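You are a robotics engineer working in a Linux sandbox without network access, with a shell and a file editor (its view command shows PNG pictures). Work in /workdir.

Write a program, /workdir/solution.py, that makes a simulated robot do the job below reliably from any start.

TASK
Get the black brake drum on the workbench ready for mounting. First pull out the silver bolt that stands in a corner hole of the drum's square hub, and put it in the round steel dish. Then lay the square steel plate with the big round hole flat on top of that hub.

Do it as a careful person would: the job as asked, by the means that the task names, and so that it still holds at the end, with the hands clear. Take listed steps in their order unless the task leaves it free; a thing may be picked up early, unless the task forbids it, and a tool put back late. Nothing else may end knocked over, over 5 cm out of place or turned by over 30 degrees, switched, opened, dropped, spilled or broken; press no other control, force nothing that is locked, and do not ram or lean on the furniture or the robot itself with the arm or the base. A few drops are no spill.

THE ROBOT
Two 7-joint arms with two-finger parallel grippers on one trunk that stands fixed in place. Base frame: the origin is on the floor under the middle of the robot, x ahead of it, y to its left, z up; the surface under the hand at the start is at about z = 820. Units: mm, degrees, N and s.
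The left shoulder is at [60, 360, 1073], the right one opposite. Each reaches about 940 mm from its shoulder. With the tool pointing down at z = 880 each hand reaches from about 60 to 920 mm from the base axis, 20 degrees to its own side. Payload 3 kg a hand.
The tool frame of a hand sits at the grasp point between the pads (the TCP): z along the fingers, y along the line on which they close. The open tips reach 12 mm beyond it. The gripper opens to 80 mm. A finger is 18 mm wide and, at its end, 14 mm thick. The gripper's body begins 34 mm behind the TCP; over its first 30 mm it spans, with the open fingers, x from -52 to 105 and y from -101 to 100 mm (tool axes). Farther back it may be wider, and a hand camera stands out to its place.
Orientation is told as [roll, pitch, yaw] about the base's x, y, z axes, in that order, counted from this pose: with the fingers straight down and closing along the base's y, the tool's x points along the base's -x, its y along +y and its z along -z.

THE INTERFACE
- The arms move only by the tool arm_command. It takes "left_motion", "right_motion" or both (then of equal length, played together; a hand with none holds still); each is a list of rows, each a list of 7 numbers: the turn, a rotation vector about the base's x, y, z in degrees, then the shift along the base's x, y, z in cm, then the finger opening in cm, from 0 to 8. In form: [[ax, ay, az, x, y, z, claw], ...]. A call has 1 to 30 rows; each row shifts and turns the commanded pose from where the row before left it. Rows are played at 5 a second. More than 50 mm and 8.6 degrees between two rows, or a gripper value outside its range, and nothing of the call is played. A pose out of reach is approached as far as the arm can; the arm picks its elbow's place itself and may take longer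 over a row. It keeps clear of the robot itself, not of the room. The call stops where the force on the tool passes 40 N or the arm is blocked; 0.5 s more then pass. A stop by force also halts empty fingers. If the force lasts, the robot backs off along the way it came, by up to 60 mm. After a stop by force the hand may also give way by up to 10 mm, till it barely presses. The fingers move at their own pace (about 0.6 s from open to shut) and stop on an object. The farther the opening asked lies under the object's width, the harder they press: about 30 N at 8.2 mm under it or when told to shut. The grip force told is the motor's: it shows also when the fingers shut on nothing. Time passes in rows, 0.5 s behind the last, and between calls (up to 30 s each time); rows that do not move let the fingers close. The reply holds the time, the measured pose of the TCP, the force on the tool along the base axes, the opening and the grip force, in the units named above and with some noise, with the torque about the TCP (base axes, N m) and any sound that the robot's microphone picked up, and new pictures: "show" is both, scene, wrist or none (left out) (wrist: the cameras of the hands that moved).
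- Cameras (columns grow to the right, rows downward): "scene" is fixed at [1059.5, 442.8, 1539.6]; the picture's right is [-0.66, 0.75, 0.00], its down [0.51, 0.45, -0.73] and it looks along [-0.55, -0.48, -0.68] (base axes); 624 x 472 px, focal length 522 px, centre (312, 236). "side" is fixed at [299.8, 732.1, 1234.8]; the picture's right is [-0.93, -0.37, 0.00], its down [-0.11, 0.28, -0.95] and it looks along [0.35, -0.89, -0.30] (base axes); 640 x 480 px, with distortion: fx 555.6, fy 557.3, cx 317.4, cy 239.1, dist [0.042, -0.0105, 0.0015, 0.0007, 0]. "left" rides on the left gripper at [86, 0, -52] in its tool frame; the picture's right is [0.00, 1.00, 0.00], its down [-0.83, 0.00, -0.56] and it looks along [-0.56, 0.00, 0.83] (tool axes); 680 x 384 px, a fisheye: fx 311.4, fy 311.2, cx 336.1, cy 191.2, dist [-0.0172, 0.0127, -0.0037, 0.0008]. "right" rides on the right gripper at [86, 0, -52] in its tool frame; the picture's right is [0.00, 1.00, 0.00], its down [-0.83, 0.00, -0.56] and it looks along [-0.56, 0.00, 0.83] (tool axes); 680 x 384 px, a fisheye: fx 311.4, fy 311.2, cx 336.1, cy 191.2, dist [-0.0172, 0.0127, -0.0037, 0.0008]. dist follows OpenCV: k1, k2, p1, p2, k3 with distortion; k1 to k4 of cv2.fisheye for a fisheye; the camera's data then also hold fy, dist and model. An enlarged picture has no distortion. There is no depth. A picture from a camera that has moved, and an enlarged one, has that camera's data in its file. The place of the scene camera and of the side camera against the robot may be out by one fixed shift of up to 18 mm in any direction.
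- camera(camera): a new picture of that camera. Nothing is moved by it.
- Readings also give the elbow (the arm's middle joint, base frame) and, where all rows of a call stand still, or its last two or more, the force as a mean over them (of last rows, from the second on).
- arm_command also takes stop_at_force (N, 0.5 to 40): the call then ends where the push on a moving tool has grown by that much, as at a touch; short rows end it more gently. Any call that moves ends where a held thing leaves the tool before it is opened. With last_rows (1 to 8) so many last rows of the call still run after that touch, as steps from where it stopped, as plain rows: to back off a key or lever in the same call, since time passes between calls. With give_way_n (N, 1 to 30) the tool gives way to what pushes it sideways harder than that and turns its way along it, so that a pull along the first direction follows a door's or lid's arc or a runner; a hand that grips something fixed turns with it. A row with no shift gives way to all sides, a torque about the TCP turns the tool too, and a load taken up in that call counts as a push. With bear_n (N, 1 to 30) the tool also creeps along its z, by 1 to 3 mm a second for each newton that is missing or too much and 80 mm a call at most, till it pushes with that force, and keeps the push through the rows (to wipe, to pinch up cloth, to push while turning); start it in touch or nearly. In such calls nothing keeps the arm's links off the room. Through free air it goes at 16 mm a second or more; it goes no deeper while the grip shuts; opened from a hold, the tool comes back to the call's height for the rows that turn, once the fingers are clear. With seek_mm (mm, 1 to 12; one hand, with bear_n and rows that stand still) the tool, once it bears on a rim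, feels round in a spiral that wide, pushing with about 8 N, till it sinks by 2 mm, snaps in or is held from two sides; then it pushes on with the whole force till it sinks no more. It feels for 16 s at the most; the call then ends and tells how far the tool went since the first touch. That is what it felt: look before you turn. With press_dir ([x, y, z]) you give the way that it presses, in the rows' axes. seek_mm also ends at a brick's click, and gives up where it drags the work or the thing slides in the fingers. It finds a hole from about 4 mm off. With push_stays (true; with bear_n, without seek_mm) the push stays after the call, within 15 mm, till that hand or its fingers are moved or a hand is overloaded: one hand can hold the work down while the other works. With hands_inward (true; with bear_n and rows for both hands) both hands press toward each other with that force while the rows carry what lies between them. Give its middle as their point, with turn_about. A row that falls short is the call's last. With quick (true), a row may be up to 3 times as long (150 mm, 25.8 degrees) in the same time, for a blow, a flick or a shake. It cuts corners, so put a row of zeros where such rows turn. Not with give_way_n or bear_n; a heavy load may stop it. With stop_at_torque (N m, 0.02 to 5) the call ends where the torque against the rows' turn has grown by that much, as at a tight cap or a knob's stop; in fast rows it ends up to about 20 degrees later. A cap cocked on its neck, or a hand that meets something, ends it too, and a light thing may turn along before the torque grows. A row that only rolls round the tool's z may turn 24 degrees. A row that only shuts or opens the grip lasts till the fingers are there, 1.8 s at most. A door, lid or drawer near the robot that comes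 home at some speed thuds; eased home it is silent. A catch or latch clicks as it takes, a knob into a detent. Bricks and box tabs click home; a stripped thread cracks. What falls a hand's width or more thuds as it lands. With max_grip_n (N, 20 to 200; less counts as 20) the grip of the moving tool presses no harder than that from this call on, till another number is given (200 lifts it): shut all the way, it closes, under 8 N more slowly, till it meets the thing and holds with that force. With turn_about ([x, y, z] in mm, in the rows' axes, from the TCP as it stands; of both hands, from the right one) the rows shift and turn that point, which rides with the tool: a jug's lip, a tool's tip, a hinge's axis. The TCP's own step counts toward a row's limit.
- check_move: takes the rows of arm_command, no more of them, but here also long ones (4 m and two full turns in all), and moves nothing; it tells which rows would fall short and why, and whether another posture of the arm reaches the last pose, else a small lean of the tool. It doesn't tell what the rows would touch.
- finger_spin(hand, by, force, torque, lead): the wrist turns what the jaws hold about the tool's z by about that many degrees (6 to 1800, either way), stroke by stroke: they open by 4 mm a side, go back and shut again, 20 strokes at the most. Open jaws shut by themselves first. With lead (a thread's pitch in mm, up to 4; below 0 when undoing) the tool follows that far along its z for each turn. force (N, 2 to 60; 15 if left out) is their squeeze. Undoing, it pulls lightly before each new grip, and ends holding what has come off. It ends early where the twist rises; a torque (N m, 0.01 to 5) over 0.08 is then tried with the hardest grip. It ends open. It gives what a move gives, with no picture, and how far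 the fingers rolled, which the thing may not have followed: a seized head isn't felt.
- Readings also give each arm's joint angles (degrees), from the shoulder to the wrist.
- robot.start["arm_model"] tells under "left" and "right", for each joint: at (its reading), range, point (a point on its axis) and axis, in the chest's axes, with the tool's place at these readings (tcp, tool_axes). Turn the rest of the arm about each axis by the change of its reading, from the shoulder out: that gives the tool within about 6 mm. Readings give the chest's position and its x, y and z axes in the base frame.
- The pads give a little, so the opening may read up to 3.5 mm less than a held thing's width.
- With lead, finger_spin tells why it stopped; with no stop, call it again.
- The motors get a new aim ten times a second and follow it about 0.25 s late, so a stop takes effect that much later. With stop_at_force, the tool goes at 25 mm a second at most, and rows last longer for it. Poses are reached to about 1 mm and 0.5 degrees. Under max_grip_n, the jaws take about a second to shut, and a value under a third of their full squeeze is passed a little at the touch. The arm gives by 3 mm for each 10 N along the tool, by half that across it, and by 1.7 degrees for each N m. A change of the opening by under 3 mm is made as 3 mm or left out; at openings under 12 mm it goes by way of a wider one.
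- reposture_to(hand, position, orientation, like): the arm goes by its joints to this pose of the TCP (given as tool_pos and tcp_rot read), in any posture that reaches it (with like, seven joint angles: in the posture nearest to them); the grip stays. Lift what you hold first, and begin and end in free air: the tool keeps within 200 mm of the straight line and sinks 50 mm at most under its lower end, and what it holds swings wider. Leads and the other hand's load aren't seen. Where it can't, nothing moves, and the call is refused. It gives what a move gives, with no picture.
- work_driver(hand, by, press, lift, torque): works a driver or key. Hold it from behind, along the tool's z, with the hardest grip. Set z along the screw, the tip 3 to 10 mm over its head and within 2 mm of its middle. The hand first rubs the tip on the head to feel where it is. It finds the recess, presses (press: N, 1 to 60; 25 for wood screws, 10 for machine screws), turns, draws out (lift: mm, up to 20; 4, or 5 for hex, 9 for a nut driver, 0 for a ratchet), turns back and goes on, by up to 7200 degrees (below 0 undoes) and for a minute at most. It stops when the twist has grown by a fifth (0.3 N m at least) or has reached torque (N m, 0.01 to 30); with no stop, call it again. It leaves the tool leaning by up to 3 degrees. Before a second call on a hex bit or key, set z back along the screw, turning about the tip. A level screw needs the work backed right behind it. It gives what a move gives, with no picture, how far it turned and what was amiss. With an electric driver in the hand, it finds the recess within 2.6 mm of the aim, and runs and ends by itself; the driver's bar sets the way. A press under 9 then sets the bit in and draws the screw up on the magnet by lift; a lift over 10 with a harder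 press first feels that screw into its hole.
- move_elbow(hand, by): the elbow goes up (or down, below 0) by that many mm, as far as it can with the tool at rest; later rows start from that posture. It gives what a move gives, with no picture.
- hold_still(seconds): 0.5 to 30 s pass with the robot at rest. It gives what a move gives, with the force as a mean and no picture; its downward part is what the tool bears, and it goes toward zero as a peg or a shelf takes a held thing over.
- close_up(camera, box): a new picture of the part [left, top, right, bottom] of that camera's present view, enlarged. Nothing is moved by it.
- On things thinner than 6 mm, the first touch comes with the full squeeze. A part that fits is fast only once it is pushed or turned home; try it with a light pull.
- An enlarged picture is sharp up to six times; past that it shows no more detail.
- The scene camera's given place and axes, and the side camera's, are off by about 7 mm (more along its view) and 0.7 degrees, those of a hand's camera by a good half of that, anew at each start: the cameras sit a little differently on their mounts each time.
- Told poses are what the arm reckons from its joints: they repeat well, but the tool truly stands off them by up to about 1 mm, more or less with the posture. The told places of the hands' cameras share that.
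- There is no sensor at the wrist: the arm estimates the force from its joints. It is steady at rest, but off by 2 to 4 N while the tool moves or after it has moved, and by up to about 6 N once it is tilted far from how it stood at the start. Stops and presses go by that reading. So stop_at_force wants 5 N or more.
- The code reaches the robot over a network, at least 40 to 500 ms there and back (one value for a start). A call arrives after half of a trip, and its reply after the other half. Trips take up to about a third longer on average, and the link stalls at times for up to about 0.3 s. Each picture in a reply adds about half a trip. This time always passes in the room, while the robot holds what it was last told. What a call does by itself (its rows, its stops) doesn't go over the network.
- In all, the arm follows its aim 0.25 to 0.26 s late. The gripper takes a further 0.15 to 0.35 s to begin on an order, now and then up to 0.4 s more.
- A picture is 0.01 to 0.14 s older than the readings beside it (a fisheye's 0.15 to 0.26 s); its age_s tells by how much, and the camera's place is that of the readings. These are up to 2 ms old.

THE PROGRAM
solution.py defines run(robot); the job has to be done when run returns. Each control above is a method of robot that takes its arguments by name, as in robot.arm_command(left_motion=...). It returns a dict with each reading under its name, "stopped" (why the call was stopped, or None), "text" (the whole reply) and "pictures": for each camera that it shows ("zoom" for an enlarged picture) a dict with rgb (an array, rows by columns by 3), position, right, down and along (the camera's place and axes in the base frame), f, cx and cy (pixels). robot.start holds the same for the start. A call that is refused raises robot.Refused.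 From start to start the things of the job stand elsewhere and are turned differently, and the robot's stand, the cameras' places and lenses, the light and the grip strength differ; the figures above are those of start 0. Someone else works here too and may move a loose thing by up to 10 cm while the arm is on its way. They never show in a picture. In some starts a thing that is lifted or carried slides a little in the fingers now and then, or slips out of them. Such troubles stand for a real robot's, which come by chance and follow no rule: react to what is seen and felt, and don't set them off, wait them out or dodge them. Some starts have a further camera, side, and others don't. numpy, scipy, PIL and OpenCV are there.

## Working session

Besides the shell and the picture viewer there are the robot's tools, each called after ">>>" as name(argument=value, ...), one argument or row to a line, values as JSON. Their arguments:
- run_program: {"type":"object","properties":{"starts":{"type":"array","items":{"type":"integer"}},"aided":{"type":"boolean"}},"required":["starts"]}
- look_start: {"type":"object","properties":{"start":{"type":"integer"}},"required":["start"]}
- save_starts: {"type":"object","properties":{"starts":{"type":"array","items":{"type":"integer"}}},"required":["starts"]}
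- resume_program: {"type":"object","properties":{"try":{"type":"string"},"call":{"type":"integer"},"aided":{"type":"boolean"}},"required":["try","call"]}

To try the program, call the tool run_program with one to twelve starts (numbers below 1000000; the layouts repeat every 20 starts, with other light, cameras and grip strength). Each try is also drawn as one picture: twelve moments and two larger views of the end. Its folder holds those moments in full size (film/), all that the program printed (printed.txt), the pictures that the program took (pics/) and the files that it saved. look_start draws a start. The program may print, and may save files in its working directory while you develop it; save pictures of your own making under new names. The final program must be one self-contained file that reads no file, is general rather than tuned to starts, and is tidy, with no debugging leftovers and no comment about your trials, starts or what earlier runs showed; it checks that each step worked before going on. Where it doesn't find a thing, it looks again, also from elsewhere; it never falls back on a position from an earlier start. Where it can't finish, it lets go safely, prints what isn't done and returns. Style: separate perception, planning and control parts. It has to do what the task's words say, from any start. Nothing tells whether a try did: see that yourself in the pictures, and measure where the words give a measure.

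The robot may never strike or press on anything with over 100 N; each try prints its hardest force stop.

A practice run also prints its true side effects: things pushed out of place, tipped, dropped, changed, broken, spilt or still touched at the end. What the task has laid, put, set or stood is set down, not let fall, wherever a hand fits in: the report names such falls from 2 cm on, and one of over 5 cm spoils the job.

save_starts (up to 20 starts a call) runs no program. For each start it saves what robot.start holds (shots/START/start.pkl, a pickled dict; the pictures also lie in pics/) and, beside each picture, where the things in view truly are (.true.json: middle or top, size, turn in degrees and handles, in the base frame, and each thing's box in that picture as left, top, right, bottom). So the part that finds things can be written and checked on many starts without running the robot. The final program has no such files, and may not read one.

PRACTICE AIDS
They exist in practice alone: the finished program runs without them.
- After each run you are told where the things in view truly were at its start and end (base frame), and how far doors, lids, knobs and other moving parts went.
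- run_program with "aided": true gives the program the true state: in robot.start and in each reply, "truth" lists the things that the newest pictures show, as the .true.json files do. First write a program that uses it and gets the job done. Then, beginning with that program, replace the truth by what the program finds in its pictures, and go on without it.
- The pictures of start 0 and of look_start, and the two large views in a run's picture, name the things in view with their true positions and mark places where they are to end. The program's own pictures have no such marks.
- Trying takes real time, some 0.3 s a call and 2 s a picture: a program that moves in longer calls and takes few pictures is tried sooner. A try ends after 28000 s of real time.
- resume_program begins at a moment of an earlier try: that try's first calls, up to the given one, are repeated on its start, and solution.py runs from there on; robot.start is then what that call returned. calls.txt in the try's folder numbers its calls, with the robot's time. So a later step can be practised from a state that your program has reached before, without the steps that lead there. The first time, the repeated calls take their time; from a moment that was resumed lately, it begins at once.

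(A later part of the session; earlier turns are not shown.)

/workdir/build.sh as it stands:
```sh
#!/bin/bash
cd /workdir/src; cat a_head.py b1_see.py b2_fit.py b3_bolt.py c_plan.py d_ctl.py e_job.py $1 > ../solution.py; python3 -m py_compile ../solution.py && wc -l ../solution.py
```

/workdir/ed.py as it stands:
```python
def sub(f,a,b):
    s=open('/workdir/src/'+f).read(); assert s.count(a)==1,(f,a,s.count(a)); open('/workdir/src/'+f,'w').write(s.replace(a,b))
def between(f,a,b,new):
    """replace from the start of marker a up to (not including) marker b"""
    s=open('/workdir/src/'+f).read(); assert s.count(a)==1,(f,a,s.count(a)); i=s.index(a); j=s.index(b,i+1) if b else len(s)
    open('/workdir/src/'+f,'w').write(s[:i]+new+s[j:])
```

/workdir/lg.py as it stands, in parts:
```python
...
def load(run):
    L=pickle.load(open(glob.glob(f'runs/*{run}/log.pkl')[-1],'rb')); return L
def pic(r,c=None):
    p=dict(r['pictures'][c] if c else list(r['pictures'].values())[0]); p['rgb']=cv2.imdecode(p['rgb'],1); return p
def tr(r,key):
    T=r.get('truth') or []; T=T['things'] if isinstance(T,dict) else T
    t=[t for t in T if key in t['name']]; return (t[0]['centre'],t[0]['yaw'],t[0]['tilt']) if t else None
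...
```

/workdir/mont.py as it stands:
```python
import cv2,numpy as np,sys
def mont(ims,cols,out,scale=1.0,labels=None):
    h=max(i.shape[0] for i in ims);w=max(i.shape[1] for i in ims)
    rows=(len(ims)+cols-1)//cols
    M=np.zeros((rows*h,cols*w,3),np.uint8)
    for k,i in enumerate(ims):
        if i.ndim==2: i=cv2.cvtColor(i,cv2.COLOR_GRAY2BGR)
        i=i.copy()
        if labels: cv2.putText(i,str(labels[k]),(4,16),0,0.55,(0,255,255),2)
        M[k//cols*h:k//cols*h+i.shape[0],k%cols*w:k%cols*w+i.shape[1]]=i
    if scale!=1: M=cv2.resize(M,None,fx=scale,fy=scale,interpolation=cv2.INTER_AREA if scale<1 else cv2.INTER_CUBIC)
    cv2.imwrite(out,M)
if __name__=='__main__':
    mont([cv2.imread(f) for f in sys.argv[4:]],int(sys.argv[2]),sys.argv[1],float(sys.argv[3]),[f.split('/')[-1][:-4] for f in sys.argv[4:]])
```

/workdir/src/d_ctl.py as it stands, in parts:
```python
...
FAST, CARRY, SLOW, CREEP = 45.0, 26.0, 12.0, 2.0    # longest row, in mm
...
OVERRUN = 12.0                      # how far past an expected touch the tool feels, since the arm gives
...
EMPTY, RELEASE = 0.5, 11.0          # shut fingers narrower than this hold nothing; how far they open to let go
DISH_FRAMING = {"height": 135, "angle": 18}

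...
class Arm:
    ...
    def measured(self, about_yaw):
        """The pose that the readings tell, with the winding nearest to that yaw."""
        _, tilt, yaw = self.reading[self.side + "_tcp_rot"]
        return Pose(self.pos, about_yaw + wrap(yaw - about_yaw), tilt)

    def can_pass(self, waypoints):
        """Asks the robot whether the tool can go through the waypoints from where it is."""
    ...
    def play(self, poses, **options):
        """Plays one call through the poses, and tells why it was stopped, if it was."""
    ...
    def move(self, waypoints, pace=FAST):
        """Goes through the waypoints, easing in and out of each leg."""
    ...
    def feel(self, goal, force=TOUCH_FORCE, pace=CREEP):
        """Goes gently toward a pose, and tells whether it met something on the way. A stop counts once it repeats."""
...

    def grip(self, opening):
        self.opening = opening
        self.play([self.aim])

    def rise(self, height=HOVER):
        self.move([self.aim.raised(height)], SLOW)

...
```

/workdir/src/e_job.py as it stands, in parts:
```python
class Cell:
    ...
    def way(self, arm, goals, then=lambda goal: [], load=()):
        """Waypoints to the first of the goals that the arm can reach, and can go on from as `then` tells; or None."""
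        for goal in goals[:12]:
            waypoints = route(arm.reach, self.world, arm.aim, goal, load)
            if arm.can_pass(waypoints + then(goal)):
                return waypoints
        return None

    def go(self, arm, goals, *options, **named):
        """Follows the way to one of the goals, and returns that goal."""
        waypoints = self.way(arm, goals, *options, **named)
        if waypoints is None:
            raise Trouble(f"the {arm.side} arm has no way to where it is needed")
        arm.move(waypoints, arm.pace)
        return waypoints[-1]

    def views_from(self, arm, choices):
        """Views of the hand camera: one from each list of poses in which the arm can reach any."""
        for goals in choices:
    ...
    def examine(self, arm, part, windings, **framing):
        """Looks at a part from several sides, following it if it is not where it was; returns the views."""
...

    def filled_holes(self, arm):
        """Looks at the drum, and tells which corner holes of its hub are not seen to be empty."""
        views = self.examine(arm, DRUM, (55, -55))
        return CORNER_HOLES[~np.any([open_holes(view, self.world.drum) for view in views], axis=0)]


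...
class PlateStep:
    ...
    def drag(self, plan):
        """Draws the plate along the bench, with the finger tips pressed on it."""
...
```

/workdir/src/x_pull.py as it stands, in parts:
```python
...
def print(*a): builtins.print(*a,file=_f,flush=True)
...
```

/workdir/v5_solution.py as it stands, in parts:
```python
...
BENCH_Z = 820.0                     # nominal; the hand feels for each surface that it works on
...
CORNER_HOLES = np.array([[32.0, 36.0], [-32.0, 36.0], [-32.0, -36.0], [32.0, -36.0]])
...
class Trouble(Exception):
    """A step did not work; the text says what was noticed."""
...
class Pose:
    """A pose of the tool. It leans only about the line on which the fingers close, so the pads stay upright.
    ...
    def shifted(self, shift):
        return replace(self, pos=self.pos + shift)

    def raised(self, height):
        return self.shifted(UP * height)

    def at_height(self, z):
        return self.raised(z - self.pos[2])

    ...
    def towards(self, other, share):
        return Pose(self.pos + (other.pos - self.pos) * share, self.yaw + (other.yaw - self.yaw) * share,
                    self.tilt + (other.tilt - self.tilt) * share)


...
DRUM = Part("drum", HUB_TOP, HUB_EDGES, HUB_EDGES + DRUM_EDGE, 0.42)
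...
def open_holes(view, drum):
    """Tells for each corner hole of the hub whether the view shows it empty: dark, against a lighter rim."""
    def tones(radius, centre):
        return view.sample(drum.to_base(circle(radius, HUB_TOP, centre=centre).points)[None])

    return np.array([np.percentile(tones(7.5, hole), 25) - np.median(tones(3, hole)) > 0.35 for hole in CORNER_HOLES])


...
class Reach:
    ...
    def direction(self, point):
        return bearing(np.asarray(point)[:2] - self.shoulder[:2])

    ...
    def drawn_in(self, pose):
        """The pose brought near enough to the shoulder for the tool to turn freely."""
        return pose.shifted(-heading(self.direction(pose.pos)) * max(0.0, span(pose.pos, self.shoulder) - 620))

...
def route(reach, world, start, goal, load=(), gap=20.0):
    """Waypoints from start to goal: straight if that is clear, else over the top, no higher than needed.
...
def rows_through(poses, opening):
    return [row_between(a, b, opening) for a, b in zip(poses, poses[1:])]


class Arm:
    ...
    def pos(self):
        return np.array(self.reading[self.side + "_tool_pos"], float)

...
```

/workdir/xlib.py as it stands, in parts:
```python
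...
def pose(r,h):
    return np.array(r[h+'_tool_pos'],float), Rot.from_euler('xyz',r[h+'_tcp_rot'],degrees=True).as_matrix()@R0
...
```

```bash
cd /workdir && python lg.py 043_start102 68 118 6 | cut -c1-200
```

```text
68 check ok
69 107s r 19 F [410.5, -359.8, 1077.6] [0, 0, 76] f [-3, 0, 0] w 79.9 
70 111s r 19 F [340.3, -492.8, 1222.3] [0, 0, -25] f [-1, 0, 2] w 79.9 
71 CAM scene silver=([501,-227,842],-76,79) plate=([663,197,825],66,0) drum=([756,-92,888],-135,0)
72 CAM scene silver=([501,-227,842],-76,79) plate=([663,197,825],66,0) drum=([756,-92,888],-135,0)
73 114s l 1 F [340.9, 490.8, 1223.0] [0, 0, 25] f [-1, 0, 0] w 79.9 
74 check ok
75 120s l 24 F [635.1, -140.5, 1051.7] [0, -12, 22] f [-3, 0, 0] w 79.9 
76 CAM left silver=([501,-227,842],-76,79) plate=([663,197,825],66,0) drum=([756,-92,888],-135,0)
77 check ok
78 126s l 21 F [748.8, 36.0, 1051.9] [0, -12, -88] f [-1, -3, 0] w 79.9 
79 CAM left silver=([501,-227,842],-76,79) plate=([663,197,825],66,0) drum=([756,-92,888],-135,0)
80 check ok
81 132s l 22 F [341.7, 491.1, 1222.7] [0, 0, 25] f [-2, -1, 0] w 79.9 
82 CAM scene silver=([501,-227,842],-76,79) plate=([663,197,825],66,0) drum=([756,-92,888],-135,0)
83 134s l 1 F [341.8, 491.0, 1222.7] [0, 0, 25] f [-2, 0, 0] w 79.9 
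84 check ok
85 140s l 24 F [635.6, -141.2, 1051.7] [0, -12, 22] f [-2, 0, -1] w 79.9 
86 CAM left silver=([501,-227,842],-76,79) plate=([663,197,825],66,0) drum=([756,-92,888],-135,0)
87 check ok
88 145s l 21 F [752.7, 37.5, 1052.2] [0, -12, -88] f [-2, -2, 0] w 79.9 
89 CAM left silver=([501,-227,842],-76,79) plate=([663,197,825],66,0) drum=([756,-92,888],-135,0)
90 check ok
91 150s l 15 F [683.8, 204.8, 939.8] [0, 15, -14] f [-3, -1, 0] w 79.9 
92 CAM left silver=([501,-227,842],-76,79) plate=([663,197,825],66,0) drum=([756,-92,888],-135,0)
93 152s l 1 F [683.9, 204.6, 939.8] [0, 15, -14] f [-2, -1, 0] w 0.0 
94 check ok
95 153s l 2 F [666.5, 196.3, 910.6] [0, 15, -15] f [-3, -2, -1] w 0.0 
96 154s l 1 F [666.4, 196.1, 890.4] [0, 15, -15] f [-2, 0, 0] w 0.0 
97 CAM left silver=([501,-227,842],-76,79) plate=([712,212,825],71,0) drum=([756,-92,888],-135,0)
98 156s l 7 F [666.8, 195.7, 945.3] [0, 15, -15] f [-3, -2, -2] w 0.0 
99 check ok
100 161s l 18 F [342.3, 491.3, 1222.6] [0, 0, 25] f [-2, -2, -1] w 0.0 
101 CAM scene silver=([501,-227,842],-76,79) plate=([748,223,825],71,0) drum=([756,-92,888],-135,0)
102 164s l 1 F [342.3, 491.1, 1222.6] [0, 0, 25] f [-2, -2, 0] w 79.9 
103 check ok
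104 170s l 24 F [636.8, -140.2, 1051.2] [0, -12, 22] f [-2, 0, 0] w 79.9 
105 CAM left silver=([501,-227,842],-76,79) plate=([748,223,825],71,0) drum=([756,-92,888],-135,0)
106 check ok
107 175s l 21 F [753.7, 37.9, 1051.8] [0, -12, -88] f [0, -2, 0] w 79.9 
108 CAM left silver=([501,-227,842],-76,79) plate=([748,223,825],71,0) drum=([756,-92,888],-135,0)
109 check ok
110 179s l 15 F [714.3, 201.1, 939.6] [0, 15, -14] f [-2, -1, 0] w 79.9 
111 CAM left silver=([501,-227,842],-76,79) plate=([748,223,825],71,0) drum=([756,-92,888],-135,0)
112 181s l 1 F [714.3, 201.1, 939.7] [0, 15, -14] f [-2, -1, 0] w 0.0 
113 check ok
114 186s l 17 F [731.3, 212.1, 926.1] [0, 15, -102] f [-2, 1, -1] w 0.0 
115 190s l 17 F [747.9, 223.4, 911.1] [0, 15, 169] f [-1, -1, -2] w 0.0 
116 190s l 1 F [747.7, 222.4, 891.9] [0, 15, 169] f [-1, -2, 0] w 0.0 
117 CAM left silver=([501,-227,842],-76,79) plate=([748,223,825],71,0) drum=([756,-92,888],-135,0)
```

```bash
cd /workdir && python - <<'E'
from lg import *
from mont import mont
L=load('043_start118')
for i,(n,kw,r) in enumerate(L):
    if n=='camera' and tr(r,'dish'): print(i,tr(r,'dish'),end='; ')
print()
L2=load('043_start102')
mont([pic(L[i][2])['rgb'][...,::-1] for i in (92,95,116,121)]+[pic(L2[i][2])['rgb'][...,::-1] for i in (76,79)],2,'v/m.png',1.0,[92,95,116,121,76,79])
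E
```

```text
5 ([489.0, 60.0, 841.0], 28.0, 0); 7 ([489.0, 60.0, 841.0], 28.0, 0); 10 ([489.0, 60.0, 841.0], 28.0, 0); 13 ([489.0, 60.0, 841.0], 28.0, 0); 16 ([489.0, 60.0, 841.0], 28.0, 0); 19 ([489.0, 60.0, 841.0], 28.0, 0); 22 ([489.0, 60.0, 841.0], 28.0, 0); 25 ([489.0, 60.0, 841.0], 28.0, 0); 29 ([489.0, 60.0, 841.0], 28.0, 0); 33 ([489.0, 60.0, 841.0], 28.0, 0); 46 ([489.0, 60.0, 841.0], 28.0, 0); 55 ([489.0, 60.0, 841.0], 29.0, 0); 58 ([489.0, 60.0, 841.0], 29.0, 0); 61 ([489.0, 60.0, 841.0], 29.0, 0); 64 ([489.0, 60.0, 841.0], 29.0, 0); 67 ([489.0, 60.0, 841.0], 29.0, 0); 70 ([489.0, 60.0, 841.0], 29.0, 0); 73 ([489.0, 60.0, 841.0], 29.0, 0); 76 ([489.0, 60.0, 841.0], 29.0, 0); 79 ([489.0, 60.0, 841.0], 29.0, 0); 82 ([489.0, 60.0, 841.0], 29.0, 0); 85 ([489.0, 60.0, 841.0], 29.0, 0); 88 ([489.0, 60.0, 841.0], 29.0, 0); 92 ([489.0, 60.0, 841.0], 29.0, 0); 95 ([489.0, 60.0, 841.0], 29.0, 0); 98 ([489.0, 60.0, 841.0], 29.0, 0); 101 ([489.0, 60.0, 841.0], 29.0, 0); 116 ([509.0, 55.0, 841.0], 45.0, 0); 121 ([509.0, 55.0, 841.0], 45.0, 0); 124 ([509.0, 55.0, 841.0], 45.0, 0); 131 ([510.0, 55.0, 841.0], 45.0, 0); 134 ([510.0, 55.0, 841.0], 45.0, 0); 137 ([510.0, 55.0, 841.0], 45.0, 0); 140 ([510.0, 55.0, 841.0], 45.0, 0); 144 ([510.0, 55.0, 841.0], 45.0, 0); 145 ([510.0, 55.0, 841.0], 45.0, 0); 149 ([510.0, 55.0, 841.0], 45.0, 0); 152 ([510.0, 55.0, 841.0], 45.0, 0); 157 ([510.0, 55.0, 841.0], 45.0, 0); 161 ([510.0, 55.0, 841.0], 45.0, 0); 165 ([510.0, 55.0, 841.0], 45.0, 0); 181 ([510.0, 55.0, 841.0], 45.0, 0); 185 ([510.0, 55.0, 841.0], 45.0, 0); 188 ([510.0, 55.0, 841.0], 45.0, 0); 191 ([510.0, 55.0, 841.0], 45.0, 0); 196 ([510.0, 55.0, 841.0], 45.0, 0); 200 ([510.0, 55.0, 841.0], 45.0, 0); 204 ([510.0, 55.0, 841.0], 45.0, 0); 208 ([510.0, 55.0, 841.0], 45.0, 0); 213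 ([510.0, 55.0, 841.0], 45.0, 0); 222 ([510.0, 55.0, 841.0], 45.0, 0); 
```

View /workdir/v/m.png

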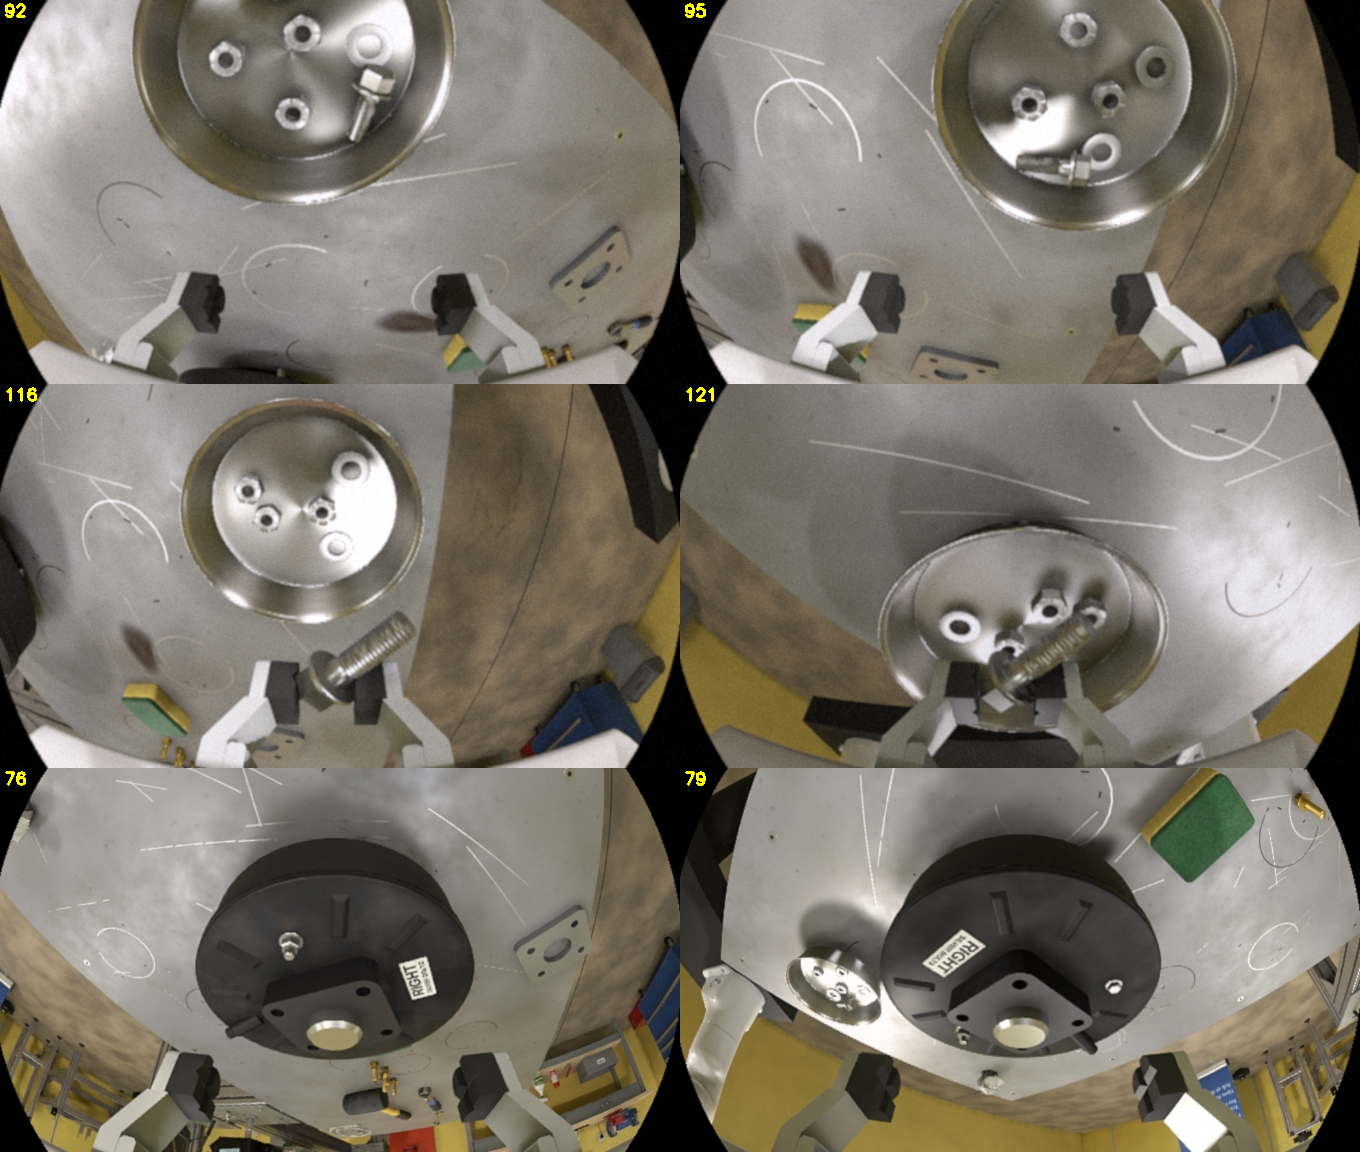

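```bash
cd /workdir && sed -n 135,320p runs/042_start103/calls.txt | awk '{printf "%s:%s:%s ", $1,$2,substr($4,1,3)}' | fold -w 200; echo; python mont.py v/m.png 3 0.7 runs/042_start103/pics/{058,063,077,104,108,111,115,150,153,157,160,186,212,215,218,229,242,260}_right.png
```

```text
135:265.8:che 136:266.0:che 137:269.8:arm 138:273.6:arm 139:275.1:arm 140:279.6:arm 141:280.8:arm 142:281.6:arm 143:283.6:arm 144:283.8:che 145:286.8:arm 146:287.6:arm 147:292.3:arm 148:293.6:arm 149:
294.4:arm 150:295.6:arm 151:296.4:arm 152:297.6:arm 153:299.6:arm 154:301.4:arm 155:301.6:che 156:304.0:arm 157:304.1:cam 158:304.6:che 159:308.4:arm 160:308.5:cam 161:308.9:che 162:313.7:arm 163:313.
8:cam 164:314.2:che 165:316.4:arm 166:316.5:cam 167:316.7:che 168:322.7:arm 169:322.8:cam 170:323.0:che 171:325.2:arm 172:325.3:cam 173:325.6:che 174:330.4:arm 175:330.5:cam 176:330.6:che 177:335.9:ar
m 178:336.0:cam 179:336.5:che 180:340.4:arm 181:340.5:cam 182:340.7:che 183:344.3:arm 184:344.4:cam 185:344.9:che 186:348.5:arm 187:348.6:cam 188:348.9:che 189:352.4:arm 190:352.6:cam 191:382.1:arm 19
2:384.1:arm 193:384.9:arm 194:385.1:che 195:388.9:arm 196:392.7:arm 197:392.8:cam 198:393.2:che 199:393.3:che 200:393.4:che 201:393.5:che 202:393.6:che 203:393.7:che 204:393.9:che 205:394.0:che 206:39
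4.1:che 207:394.2:che 208:394.4:che 209:398.2:arm 210:398.3:cam 211:398.8:che 212:398.9:che 213:399.0:che 214:399.1:che 215:399.3:che 216:399.4:che 217:399.5:che 218:399.6:che 219:399.7:che 220:399.8:
che 221:399.9:che 222:400.1:che 223:400.9:arm 224:401.7:arm 225:401.9:che 226:405.7:arm 227:405.8:cam 228:406.2:che 229:406.3:che 230:406.4:che 231:406.5:che 232:406.6:che 233:406.8:che 234:406.9:che 
235:407.0:che 236:407.1:che 237:407.2:che 238:407.3:che 239:411.1:arm 240:411.2:cam 241:411.7:che 242:411.8:che 243:411.9:che 244:412.1:che 245:412.1:che 246:412.3:che 247:412.4:che 248:412.5:che 249:
412.6:che 250:412.8:che 251:412.9:che 252:413.0:che 253:413.8:arm 254:414.6:arm 255:414.8:che 256:418.6:arm 257:418.7:cam 258:419.1:che 259:419.2:che 260:419.3:che 261:419.4:che 262:419.5:che 263:419.
6:che 264:419.7:che 265:419.8:che 266:420.0:che 267:420.1:che 268:420.2:che 269:424.0:arm 270:424.1:cam 271:424.6:che 272:424.7:che 273:424.8:che 274:424.9:che 275:425.0:che 276:425.1:che 277:425.2:ch
e 278:425.3:che 279:425.4:che 280:425.6:che 281:425.7:che 282:425.8:che 283:426.7:arm 284:427.5:arm 285:427.7:che 286:431.5:arm 287:431.6:cam 288:432.0:che 289:432.1:che 290:432.2:che 291:432.3:che 29
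2:432.4:che 293:432.5:che 294:432.6:che 295:432.8:che 296:432.9:che 297:433.0:che 298:433.1:che 299:436.9:arm 300:437.0:cam 301:437.5:che 302:437.7:che 303:437.8:che 304:437.9:che 305:438.0:che 306:43
8.1:che 307:438.2:che 308:438.4:che 309:438.5:che 310:438.6:che 311:438.7:che 312:438.9:che 313:439.7:arm 314:439.8:che 315:444.8:arm 
```

View /workdir/v/m.png

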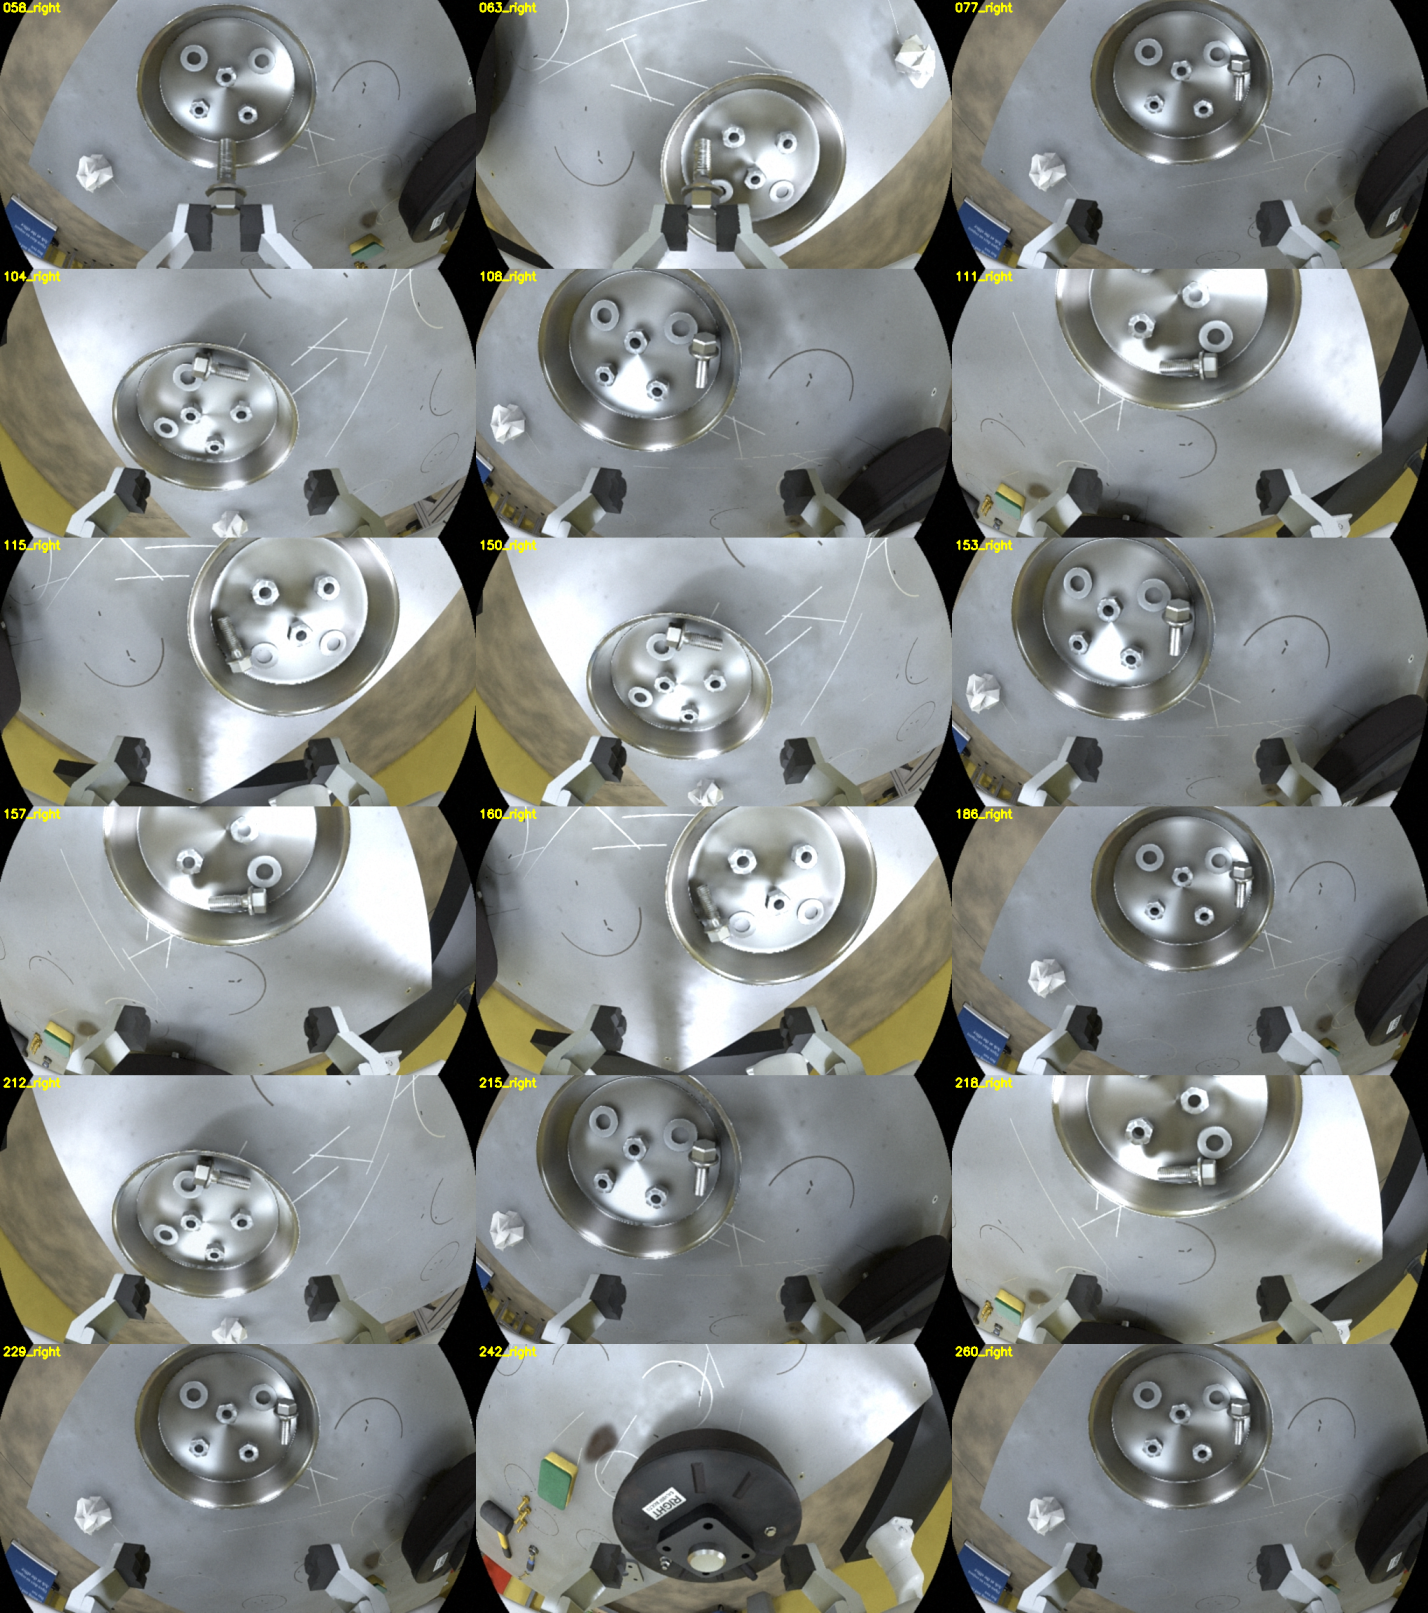

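```bash
cd /workdir && cat > src/x_probe.py <<'E'


def run(robot):
    r = robot.start
    print({k: r[k] for k in r if k.startswith("right")})
    start = dict(r)
    _, tilt, yaw = r["right_tcp_rot"]
    here = Pose(np.array(r["right_tool_pos"], float), yaw, tilt)
    for goal in (Pose(np.array([640., 60, 1052]), 92, -12), Pose(np.array([600., 110, 1052]), -18, -12), Pose(np.array([600., 110, 1052]), 40, 0)):
        poses = [here, here.at_height(goal.pos[2])]
        a = poses[-1]
        poses += [a.towards(goal, s) for s in (0.33, 0.66, 1)]
        print(robot.check_move(right_motion=rows_through(poses, 80))["text"][:700])
E
./build.sh "x_probe.py"
```

```text
1858 ../solution.py
```

>>> resume_program(
  try="042_start103",
  call=196,
  aided=true,
)

```text
start 103: the program ran to its end; ended at 393 s after 3 calls; force stops 0; side effects: silver flange bolt was let fall 4 cm into its place; picture: runs/044_start103/film.png
truly, at the start (base frame, mm): silver flange bolt middle [725.0, 99.0, 939.0], turned 41.0 degrees; steel parts dish middle [610.0, -292.0, 841.0], turned 102.0 degrees; steel setting plate middle [892.0, 365.0, 825.0], turned -91.0 degrees; right brake drum middle [676.0, 105.0, 888.0], turned 41.0 degrees; nut middle [633.0, -269.0, 838.0], turned 137.0 degrees; nut middle [598.0, -293.0, 838.0], turned 167.0 degrees; nut middle [633.0, -314.0, 838.0], turned 107.0 degrees; washer middle [581.0, -265.0, 835.0], turned 97.0 degrees; washer middle [586.0, -323.0, 835.0], turned 97.0 degrees; crumpled paper ball middle [742.0, -461.0, 846.0], turned -135.0 degrees
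truly, at the end (base frame, mm): silver flange bolt middle [598.0, -243.0, 842.0], turned -77.0 degrees; steel parts dish middle [610.0, -292.0, 841.0], turned 101.0 degrees; steel setting plate middle [892.0, 365.0, 825.0], turned -91.0 degrees; right brake drum middle [676.0, 105.0, 888.0], turned 41.0 degrees; nut middle [633.0, -269.0, 838.0], turned 136.0 degrees; nut middle [633.0, -314.0, 838.0], turned 106.0 degrees; nut middle [598.0, -293.0, 838.0], turned 166.0 degrees; washer middle [581.0, -265.0, 835.0], turned 96.0 degrees; washer middle [585.0, -323.0, 835.0], turned 96.0 degrees; crumpled paper ball middle [742.0, -461.0, 846.0], turned -135.0 degrees
{'right_tool_pos': [629.1, -287.2, 966.9], 'right_tcp_rot': [0.2, -0.3, 7.2], 'right_wrist_force': [0.7, -1.0, -1.5], 'right_ft_torque': [0.1, -0.07, 0.13], 'right_width': 80.1, 'right_grip_force': 0.0, 'right_joint angles': [116.6, -42.4, -100.7, 117.1, -47.9, 63.0, 31.3], 'right_elbow': [232.8, -523.9, 1296.2], "right joints allow a turn about the tool's z of": [100.0, -250.0]}
every row is in reach
right hand would fall short: row 4 (row 4: joint 1 at its end (1 is at the shoulder); short by 53.0 mm and 3.0 degrees; another posture of the arm reaches the last pose)
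right hand would fall short: row 4 (row 4: joint 1 at its end (1 is at the shoulder); short by 65.0 mm and 6.0 degrees; another posture of the arm reaches the last pose)
```

```bash
cd /workdir && cat > src/x_probe.py <<'E'


def run(robot):
    r = robot.start
    for by in (60, 150):
        r = robot.move_elbow(hand="right", by=by)
        print(r["time"], r["right_joint angles"], r["right_elbow"], r["right_tool_pos"], r["right_tcp_rot"], r["stopped"], r["text"][:150])
    _, tilt, yaw = r["right_tcp_rot"]
    here = Pose(np.array(r["right_tool_pos"], float), yaw, tilt)
    for goal in (Pose(np.array([640., 60, 1052]), 92, -12), Pose(np.array([600., 110, 1052]), -18, -12), Pose(np.array([600., 110, 1052]), 40, 0)):
        poses = [here, here.at_height(goal.pos[2])]
        a = poses[-1]
        poses += [a.towards(goal, s) for s in (0.33, 0.66, 1)]
        print(robot.check_move(right_motion=rows_through(poses, 80))["text"][:700])
    try:
        r = robot.move_elbow(hand="right", by=150)
        print(r["time"], r["right_joint angles"], r["right_elbow"], r["right_tool_pos"], r["right_tcp_rot"], r["stopped"], r["text"][:150])
    except robot.Refused as e:
        print("refused", e)
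E
./build.sh "x_probe.py"; python - <<'E'
from lg import *
import glob
for f in sorted(glob.glob('runs/04[13]*/log.pkl')):
    L=pickle.load(open(f,'rb'))
    out=[f.split('/')[1]]
    for s in ('left','right'):
        J=np.array([r[s+'_joint angles'] for n,kw,r in L if not isinstance(r,str) and s+'_joint angles' in r])
        E_=np.array([r[s+'_elbow'] for n,kw,r in L if not isinstance(r,str) and s+'_elbow' in r])
        out.append('%s j1 %d..%d j3 %d..%d elbow z %d'%(s[0],J[:,0].min(),J[:,0].max(),J[:,2].min(),J[:,2].max(),E_[:,2].min()))
    print(*out,sep=' | ')
print(L[0][2]['arm_model']['right']['range'], L[0][2]['arm_model']['left']['range'])
E
```

```text
1864 ../solution.py
041_start67 | l j1 1..21 j3 -17..6 elbow z 1342 | r j1 -58..28 j3 -14..64 elbow z 1194
041_start71 | l j1 -22..44 j3 -22..29 elbow z 1317 | r j1 16..43 j3 -25..4 elbow z 1327
041_start83 | l j1 -59..2 j3 -8..73 elbow z 1116 | r j1 -33..46 j3 -28..21 elbow z 1234
041_start90 | l j1 -27..43 j3 -74..29 elbow z 1335 | r j1 14..40 j3 -24..4 elbow z 1329
041_start92 | l j1 -119..29 j3 -30..96 elbow z 1106 | r j1 -45..42 j3 -15..40 elbow z 1143
041_start96 | l j1 -137..28 j3 -13..138 elbow z 1132 | r j1 -45..30 j3 -10..12 elbow z 1316
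041_start97 | l j1 -30..18 j3 -34..41 elbow z 1302 | r j1 9..35 j3 -21..4 elbow z 1335
041_start98 | l j1 -137..9 j3 -11..143 elbow z 1108 | r j1 -50..40 j3 -23..38 elbow z 1146
043_start102 | l j1 -136..27 j3 -11..145 elbow z 1133 | r j1 -47..28 j3 -8..19 elbow z 1247
043_start103 | l j1 -16..8 j3 -10..30 elbow z 1137 | r j1 -51..45 j3 -9..25 elbow z 1234
043_start118 | l j1 -8..31 j3 -11..21 elbow z 1143 | r j1 -41..48 j3 -28..33 elbow z 1190
[[-164.0, 164.0], [-99.0, 99.0], [-164.0, 164.0], [6.0, 174.0], [-164.0, 164.0], [-33.0, 179.0], [-209.0, 119.0]] [[-164.0, 164.0], [-99.0, 99.0], [-164.0, 164.0], [6.0, 174.0], [-164.0, 164.0], [-33.0, 179.0], [-209.0, 119.0]]
```

>>> resume_program(
  try="042_start103",
  call=196,
  aided=true,
)

```text
start 103: the program ran to its end; ended at 397 s after 6 calls; force stops 0; side effects: silver flange bolt was let fall 4 cm into its place; picture: runs/045_start103/film.png
truly, at the start (base frame, mm): silver flange bolt middle [725.0, 99.0, 939.0], turned 41.0 degrees; steel parts dish middle [610.0, -292.0, 841.0], turned 102.0 degrees; steel setting plate middle [892.0, 365.0, 825.0], turned -91.0 degrees; right brake drum middle [676.0, 105.0, 888.0], turned 41.0 degrees; nut middle [633.0, -269.0, 838.0], turned 137.0 degrees; nut middle [598.0, -293.0, 838.0], turned 167.0 degrees; nut middle [633.0, -314.0, 838.0], turned 107.0 degrees; washer middle [581.0, -265.0, 835.0], turned 97.0 degrees; washer middle [586.0, -323.0, 835.0], turned 97.0 degrees; crumpled paper ball middle [742.0, -461.0, 846.0], turned -135.0 degrees
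truly, at the end (base frame, mm): silver flange bolt middle [598.0, -243.0, 842.0], turned -77.0 degrees; steel parts dish middle [610.0, -292.0, 841.0], turned 101.0 degrees; steel setting plate middle [892.0, 365.0, 825.0], turned -91.0 degrees; right brake drum middle [676.0, 105.0, 888.0], turned 41.0 degrees; nut middle [633.0, -269.0, 838.0], turned 136.0 degrees; nut middle [633.0, -314.0, 838.0], turned 106.0 degrees; nut middle [598.0, -293.0, 838.0], turned 166.0 degrees; washer middle [581.0, -265.0, 835.0], turned 96.0 degrees; washer middle [585.0, -323.0, 835.0], turned 96.0 degrees; crumpled paper ball middle [742.0, -461.0, 846.0], turned -135.0 degrees
394.1 [130.9, -21.4, -120.8, 119.4, -23.4, 51.4, 15.9] [214.8, -430.0, 1351.9] [629.2, -286.7, 966.8] [0.2, -0.3, 7.3] None time: 394.1
left_tool_pos: [340.5, 491.1, 1223.0]
left_tcp_rot: [-0.2, 0.1, 25.0]
left_wrist_force: [1.8, 0.6, -0.3]
left_ft_torque: [-0.1, 0.2, -0.1]
395.1 [136.0, -18.6, -126.5, 119.7, -19.3, 50.3, 13.2] [212.0, -414.9, 1357.2] [629.3, -286.9, 966.9] [0.2, -0.3, 7.3] None time: 395.1
left_tool_pos: [340.5, 491.0, 1223.0]
left_tcp_rot: [-0.2, 0.1, 25.0]
left_wrist_force: [1.7, 0.6, -0.4]
left_ft_torque: [-0.04, 0.27, 0.0
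every row is in reach
right hand would fall short: row 4 (row 4: joint 1 at its end (1 is at the shoulder); short by 52.0 mm and 3.0 degrees; another posture of the arm reaches the last pose)
right hand would fall short: row 4 (row 4: joint 1 at its end (1 is at the shoulder); short by 65.0 mm and 6.0 degrees; another posture of the arm reaches the last pose)
396.9 [147.5, -15.0, -138.8, 120.0, -12.7, 49.1, 8.7] [209.0, -390.0, 1362.1] [629.4, -286.5, 966.6] [0.2, -0.3, 7.4] None time: 396.9
left_tool_pos: [340.4, 491.2, 1223.0]
left_tcp_rot: [-0.2, 0.1, 25.0]
left_wrist_force: [1.2, 0.7, -0.3]
left_ft_torque: [-0.08, 0.0, 0.08
```

```bash
cd /workdir && cp -r src src_v5 && cat src/x_resume.py && cat src/x_dev2.py && grep -n "class Arm" -A 40 src/d_ctl.py | head -60 && grep -n "def straddles" -B3 src/c_plan.py
```

```text
import pickle as _p
_S = {'arm_model': {'left': {'at': [4.22, -15.21, 5.37, 123.85, 1.5, 71.46, 8.91], 'range': [[-164.0, 164.0], [-99.0, 99.0], [-164.0, 164.0], [6.0, 174.0], [-164.0, 164.0], [-33.0, 179.0], [-209.0, 119.0]], 'point': [[60.0, 360.0, 0.0], [60.0, 360.0, 0.0], [-22.7, 366.1, 304.9], [55.8, 352.6, 326.5], [440.9, 289.9, 281.5], [440.9, 289.9, 281.5], [527.6, 276.3, 174.3]], 'axis': [[0.0, 0.0, -1.0], [0.0735, 0.9973, 0.0], [0.2616, -0.0193, -0.965], [0.1633, 0.9863, 0.0246], [-0.9358, 0.1469, 0.3205], [0.155, 0.9879, -0.0003], [0.0027, -0.0002, 1.0]], 'slides': [False, False, False, False, False, False, False], 'tcp': [527.3, 276.3, 74.3], 'tool_axes': [[-1.0, 0.0001, 0.0027], [0.0001, 1.0, 0.0002], [-0.0027, 0.0002, -1.0]]}, 'right': {'at': [12.52, -6.15, 5.41, 101.79, 0.58, 84.32, 17.82], 'range': [[-164.0, 164.0], [-99.0, 99.0], [-164.0, 164.0], [6.0, 174.0], [-164.0, 164.0], [-33.0, 179.0], [-209.0, 119.0]], 'point': [[60.0, -360.0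, 0.0], [60.0, -360.0, 0.0], [27.0, -367.3, 314.2], [105.0, -342.0, 323.0], [476.2, -221.6, 367.1], [476.2, -221.6, 367.1], [560.0, -194.7, 260.1]], 'axis': [[0.0, 0.0, 1.0], [-0.2168, 0.9762, 0.0], [-0.1045, -0.0232, 0.9943], [-0.3074, 0.9515, -0.0101], [0.9472, 0.305, -0.0988], [-0.3065, 0.9519, 0.0], [0.0002, 0.0001, -1.0]], 'slides': [False, False, False, False, False, False, False], 'tcp': [560.0, -194.7, 160.1], 'tool_axes': [[-1.0, -0.0005, -0.0002], [-0.0005, 1.0, 0.0001], [0.0002, 0.0001, -1.0]]}}, 'chest position': [0.1, -0.1, 1073.0], 'chest axes': [[1.0, 0.0002, 0.0], [-0.0002, 1.0, 0.0], [0.0, 0.0, 1.0]]}
_run0 = run
def run(robot):
    robot.start = {**_S, **robot.start, 'pictures': {'scene': 0}}
    BoltStep.attempt = lambda self: None
    _run0(robot)

_choose = PlateStep.choose
def _c(self):
    p = _choose(self); print(p.kind, self.arm.side, round(p.grasp.tilt), self.world.plate.pos.round()); return p
PlateStep.choose = _c
23:class Arm:
24-    """Moves one arm. Rows count from the commanded pose, so that pose is tracked here as `aim`."""
25-
26-    def __init__(self, robot, side):
27-        self.robot, self.side = robot, side
28-        self.reach, self.eye = Reach(side, robot.start), Eye()
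29-        self.reading = robot.start
30-        self.aim = self.measured(0.0)
31-        self.opening = float(np.clip(round(self.width), 0, 80))
32-        self.holds = None           # the place of a held thing in the tool frame
33-        self.last_held_at = self.pos
34-
35-    @property
36-    def pace(self):
37-        return CARRY if self.holds else FAST
38-
39-    @property
40-    def axes(self):
41-        return turn("xyz", self.reading[self.side + "_tcp_rot"]) @ TOOL_DOWN
42-
43-    @property
44-    def pos(self):
45-        return np.array(self.reading[self.side + "_tool_pos"], float)
46-
47-    def to_base(self, points):
48-        return self.pos + np.asarray(points) @ self.axes.T
49-
50-    @property
51-    def width(self):
52-        return float(self.reading[self.side + "_width"])
53-
54-    @property
55-    def force(self):
56-        return np.array(self.reading[self.side + "_wrist_force"], float)
57-
58-    def measured(self, about_yaw):
59-        """The pose that the readings tell, with the winding nearest to that yaw."""
60-        _, tilt, yaw = self.reading[self.side + "_tcp_rot"]
61-        return Pose(self.pos, about_yaw + wrap(yaw - about_yaw), tilt)
62-
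63-    def can_pass(self, waypoints):
221-    return cost, bolt.above(along[ring])[2], ((y - aside)[near].min(), (y + aside)[near].max())
222-
223-
224:def straddles(pose, low, high):
```

```bash
cd /workdir && python - <<'E'
from ed import *
# --- control
sub('d_ctl.py','''DISH_FRAMING =''','''FREE_AIR = BENCH_Z + 310            # from this height on, the hand may swing as it likes
DISH_FRAMING =''')
sub('d_ctl.py','''        self.aim = self.measured(0.0)
''','''        self.aim = self.measured(0.0)
        self.easy_joints = self.joints
''')
sub('d_ctl.py','''    @property
    def force(self):
        return np.array(self.reading[self.side + "_wrist_force"], float)
''','''    @property
    def joints(self):
        return [float(angle) for angle in self.reading[self.side + "_joint angles"]]

    @property
    def is_wound_up(self):
        """Whether the upper arm has turned far about itself, which leaves the shoulder little room to swing."""
        return abs(self.joints[2] - self.easy_joints[2]) > 60
''')
sub('d_ctl.py','''    def grip(self, opening):
''','''    def drag(self, touch, shift, force):
        """Feels down onto a thing that the finger tips meet at that pose, and presses on it while going sideways."""
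        self.move([touch.raised(15)], SLOW)
        if not self.feel(touch.raised(-OVERRUN)):
            raise Trouble("the thing to be drawn along was not felt where it was seen")
        start = self.aim
        self.play([start.shifted(shift * share) for share in (0, 0, 0, 0, *np.linspace(0, 1, 22))],
                  bear_n=force, press_dir=[0, 0, -1])
        self.play([self.aim.raised(OVERRUN)])
        self.aim = self.measured(start.yaw)
        self.rise()

    def reposture(self, pose):
        """Goes to a pose by the joints, into the posture that is most like the one at the start."""
        self.reading = self.robot.reposture_to(hand=self.side, position=[float(value) for value in pose.pos],
                                               orientation=[0.0, pose.tilt, pose.yaw], like=self.easy_joints)
        self.aim = self.measured(pose.yaw)

    def grip(self, opening):
''')
sub('d_ctl.py','''            if arm.can_pass(waypoints + then(goal)):
                return waypoints
        return None
''','''            if arm.can_pass(waypoints + then(goal)):
                return waypoints
        return self.way(arm, goals, then) if goals and not load and self.unwind(arm, goals[0].pos) else None

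    def unwind(self, arm, point):
        """Brings an arm that is wound up into an easy posture, high up on its way to a point. Tells whether it did."""
        for start in (arm.aim, arm.reach.drawn_in(arm.aim)) if arm.is_wound_up else ():
            waypoints = route(arm.reach, self.world, arm.aim, start.at_height(max(start.pos[2], FREE_AIR)))
            if arm.can_pass(waypoints):
                arm.move(waypoints, arm.pace)
                arm.reposture(arm.reach.drawn_in(Pose(point, arm.reach.direction(point))).at_height(FREE_AIR))
                return not arm.is_wound_up
        return False
''')
between('d_ctl.py','    def filled_holes(self, arm):',None,'''    def filled_holes(self, arm, expected):
        """Looks at the drum, and tells which corner holes of its hub are not seen to be empty.

        If those are more than expected, it also looks from higher up, since the boss may have hidden one.
        """
        empty = np.zeros(len(CORNER_HOLES), bool)
        for windings, framing in (((55, -55), {}), ((90, -90), {"height": 170, "angle": 24})):
            for view in self.examine(arm, DRUM, windings, **framing):
                empty |= open_holes(view, self.world.drum)
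            if np.sum(~empty) <= expected:
                break
        return CORNER_HOLES[~empty]


''')
E
grep -n "\.force\b" src/*.py; tail -c 300 src_v5/d_ctl.py | cat -A | tail -5; head -8 src/e_job.py
```

```text
src/x_aided.py:24:    def say(s,a,tag): print('%5.0f'%a.reading['time'],tag,a.side,a.pos,np.round([a.pose.yaw,a.pose.tilt]),'Fz',a.force[2],'w',a.width)
src/x_pull.py:24:    def say(s,a,tag): print('%5.0f'%a.reading['time'],tag,a.side,a.pos,np.round([a.pose.yaw,a.pose.tilt]),'Fz',a.force[2],'w',a.width)
src/x_thread.py:18:        print(5 * k, round(arm.pos[2] - g.pos[2], 1), np.round(arm.force).astype(int).tolist(), r[side + '_ft_torque'][2], 'w', arm.width, bolt(), (r['stopped'] or '')[30:70])
$
    def view(self):$
        return self.eye.view(self.picture())$
$
$
class Cell:
    """The robot at its bench: it gets the arms about, and keeps what is known of the things up to date."""

    def __init__(self, robot):
        self.robot = robot
        self.arms = [Arm(robot, side) for side in SIDES]
        self.world = World()
        self.ruled_out = []         # (part, place) where a close look did not show that partTraceback (most recent call last):
  File "<stdin>", line 42, in <module>
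  File "/workdir/ed.py", line 2, in sub
    s=open('/workdir/src/'+f).read(); assert s.count(a)==1,(f,a,s.count(a)); open('/workdir/src/'+f,'w').write(s.replace(a,b))
                                             ^^^^^^^^^^^^^
AssertionError: ('d_ctl.py', '            if arm.can_pass(waypoints + then(goal)):\n                return waypoints\n        return None\n', 0)
```

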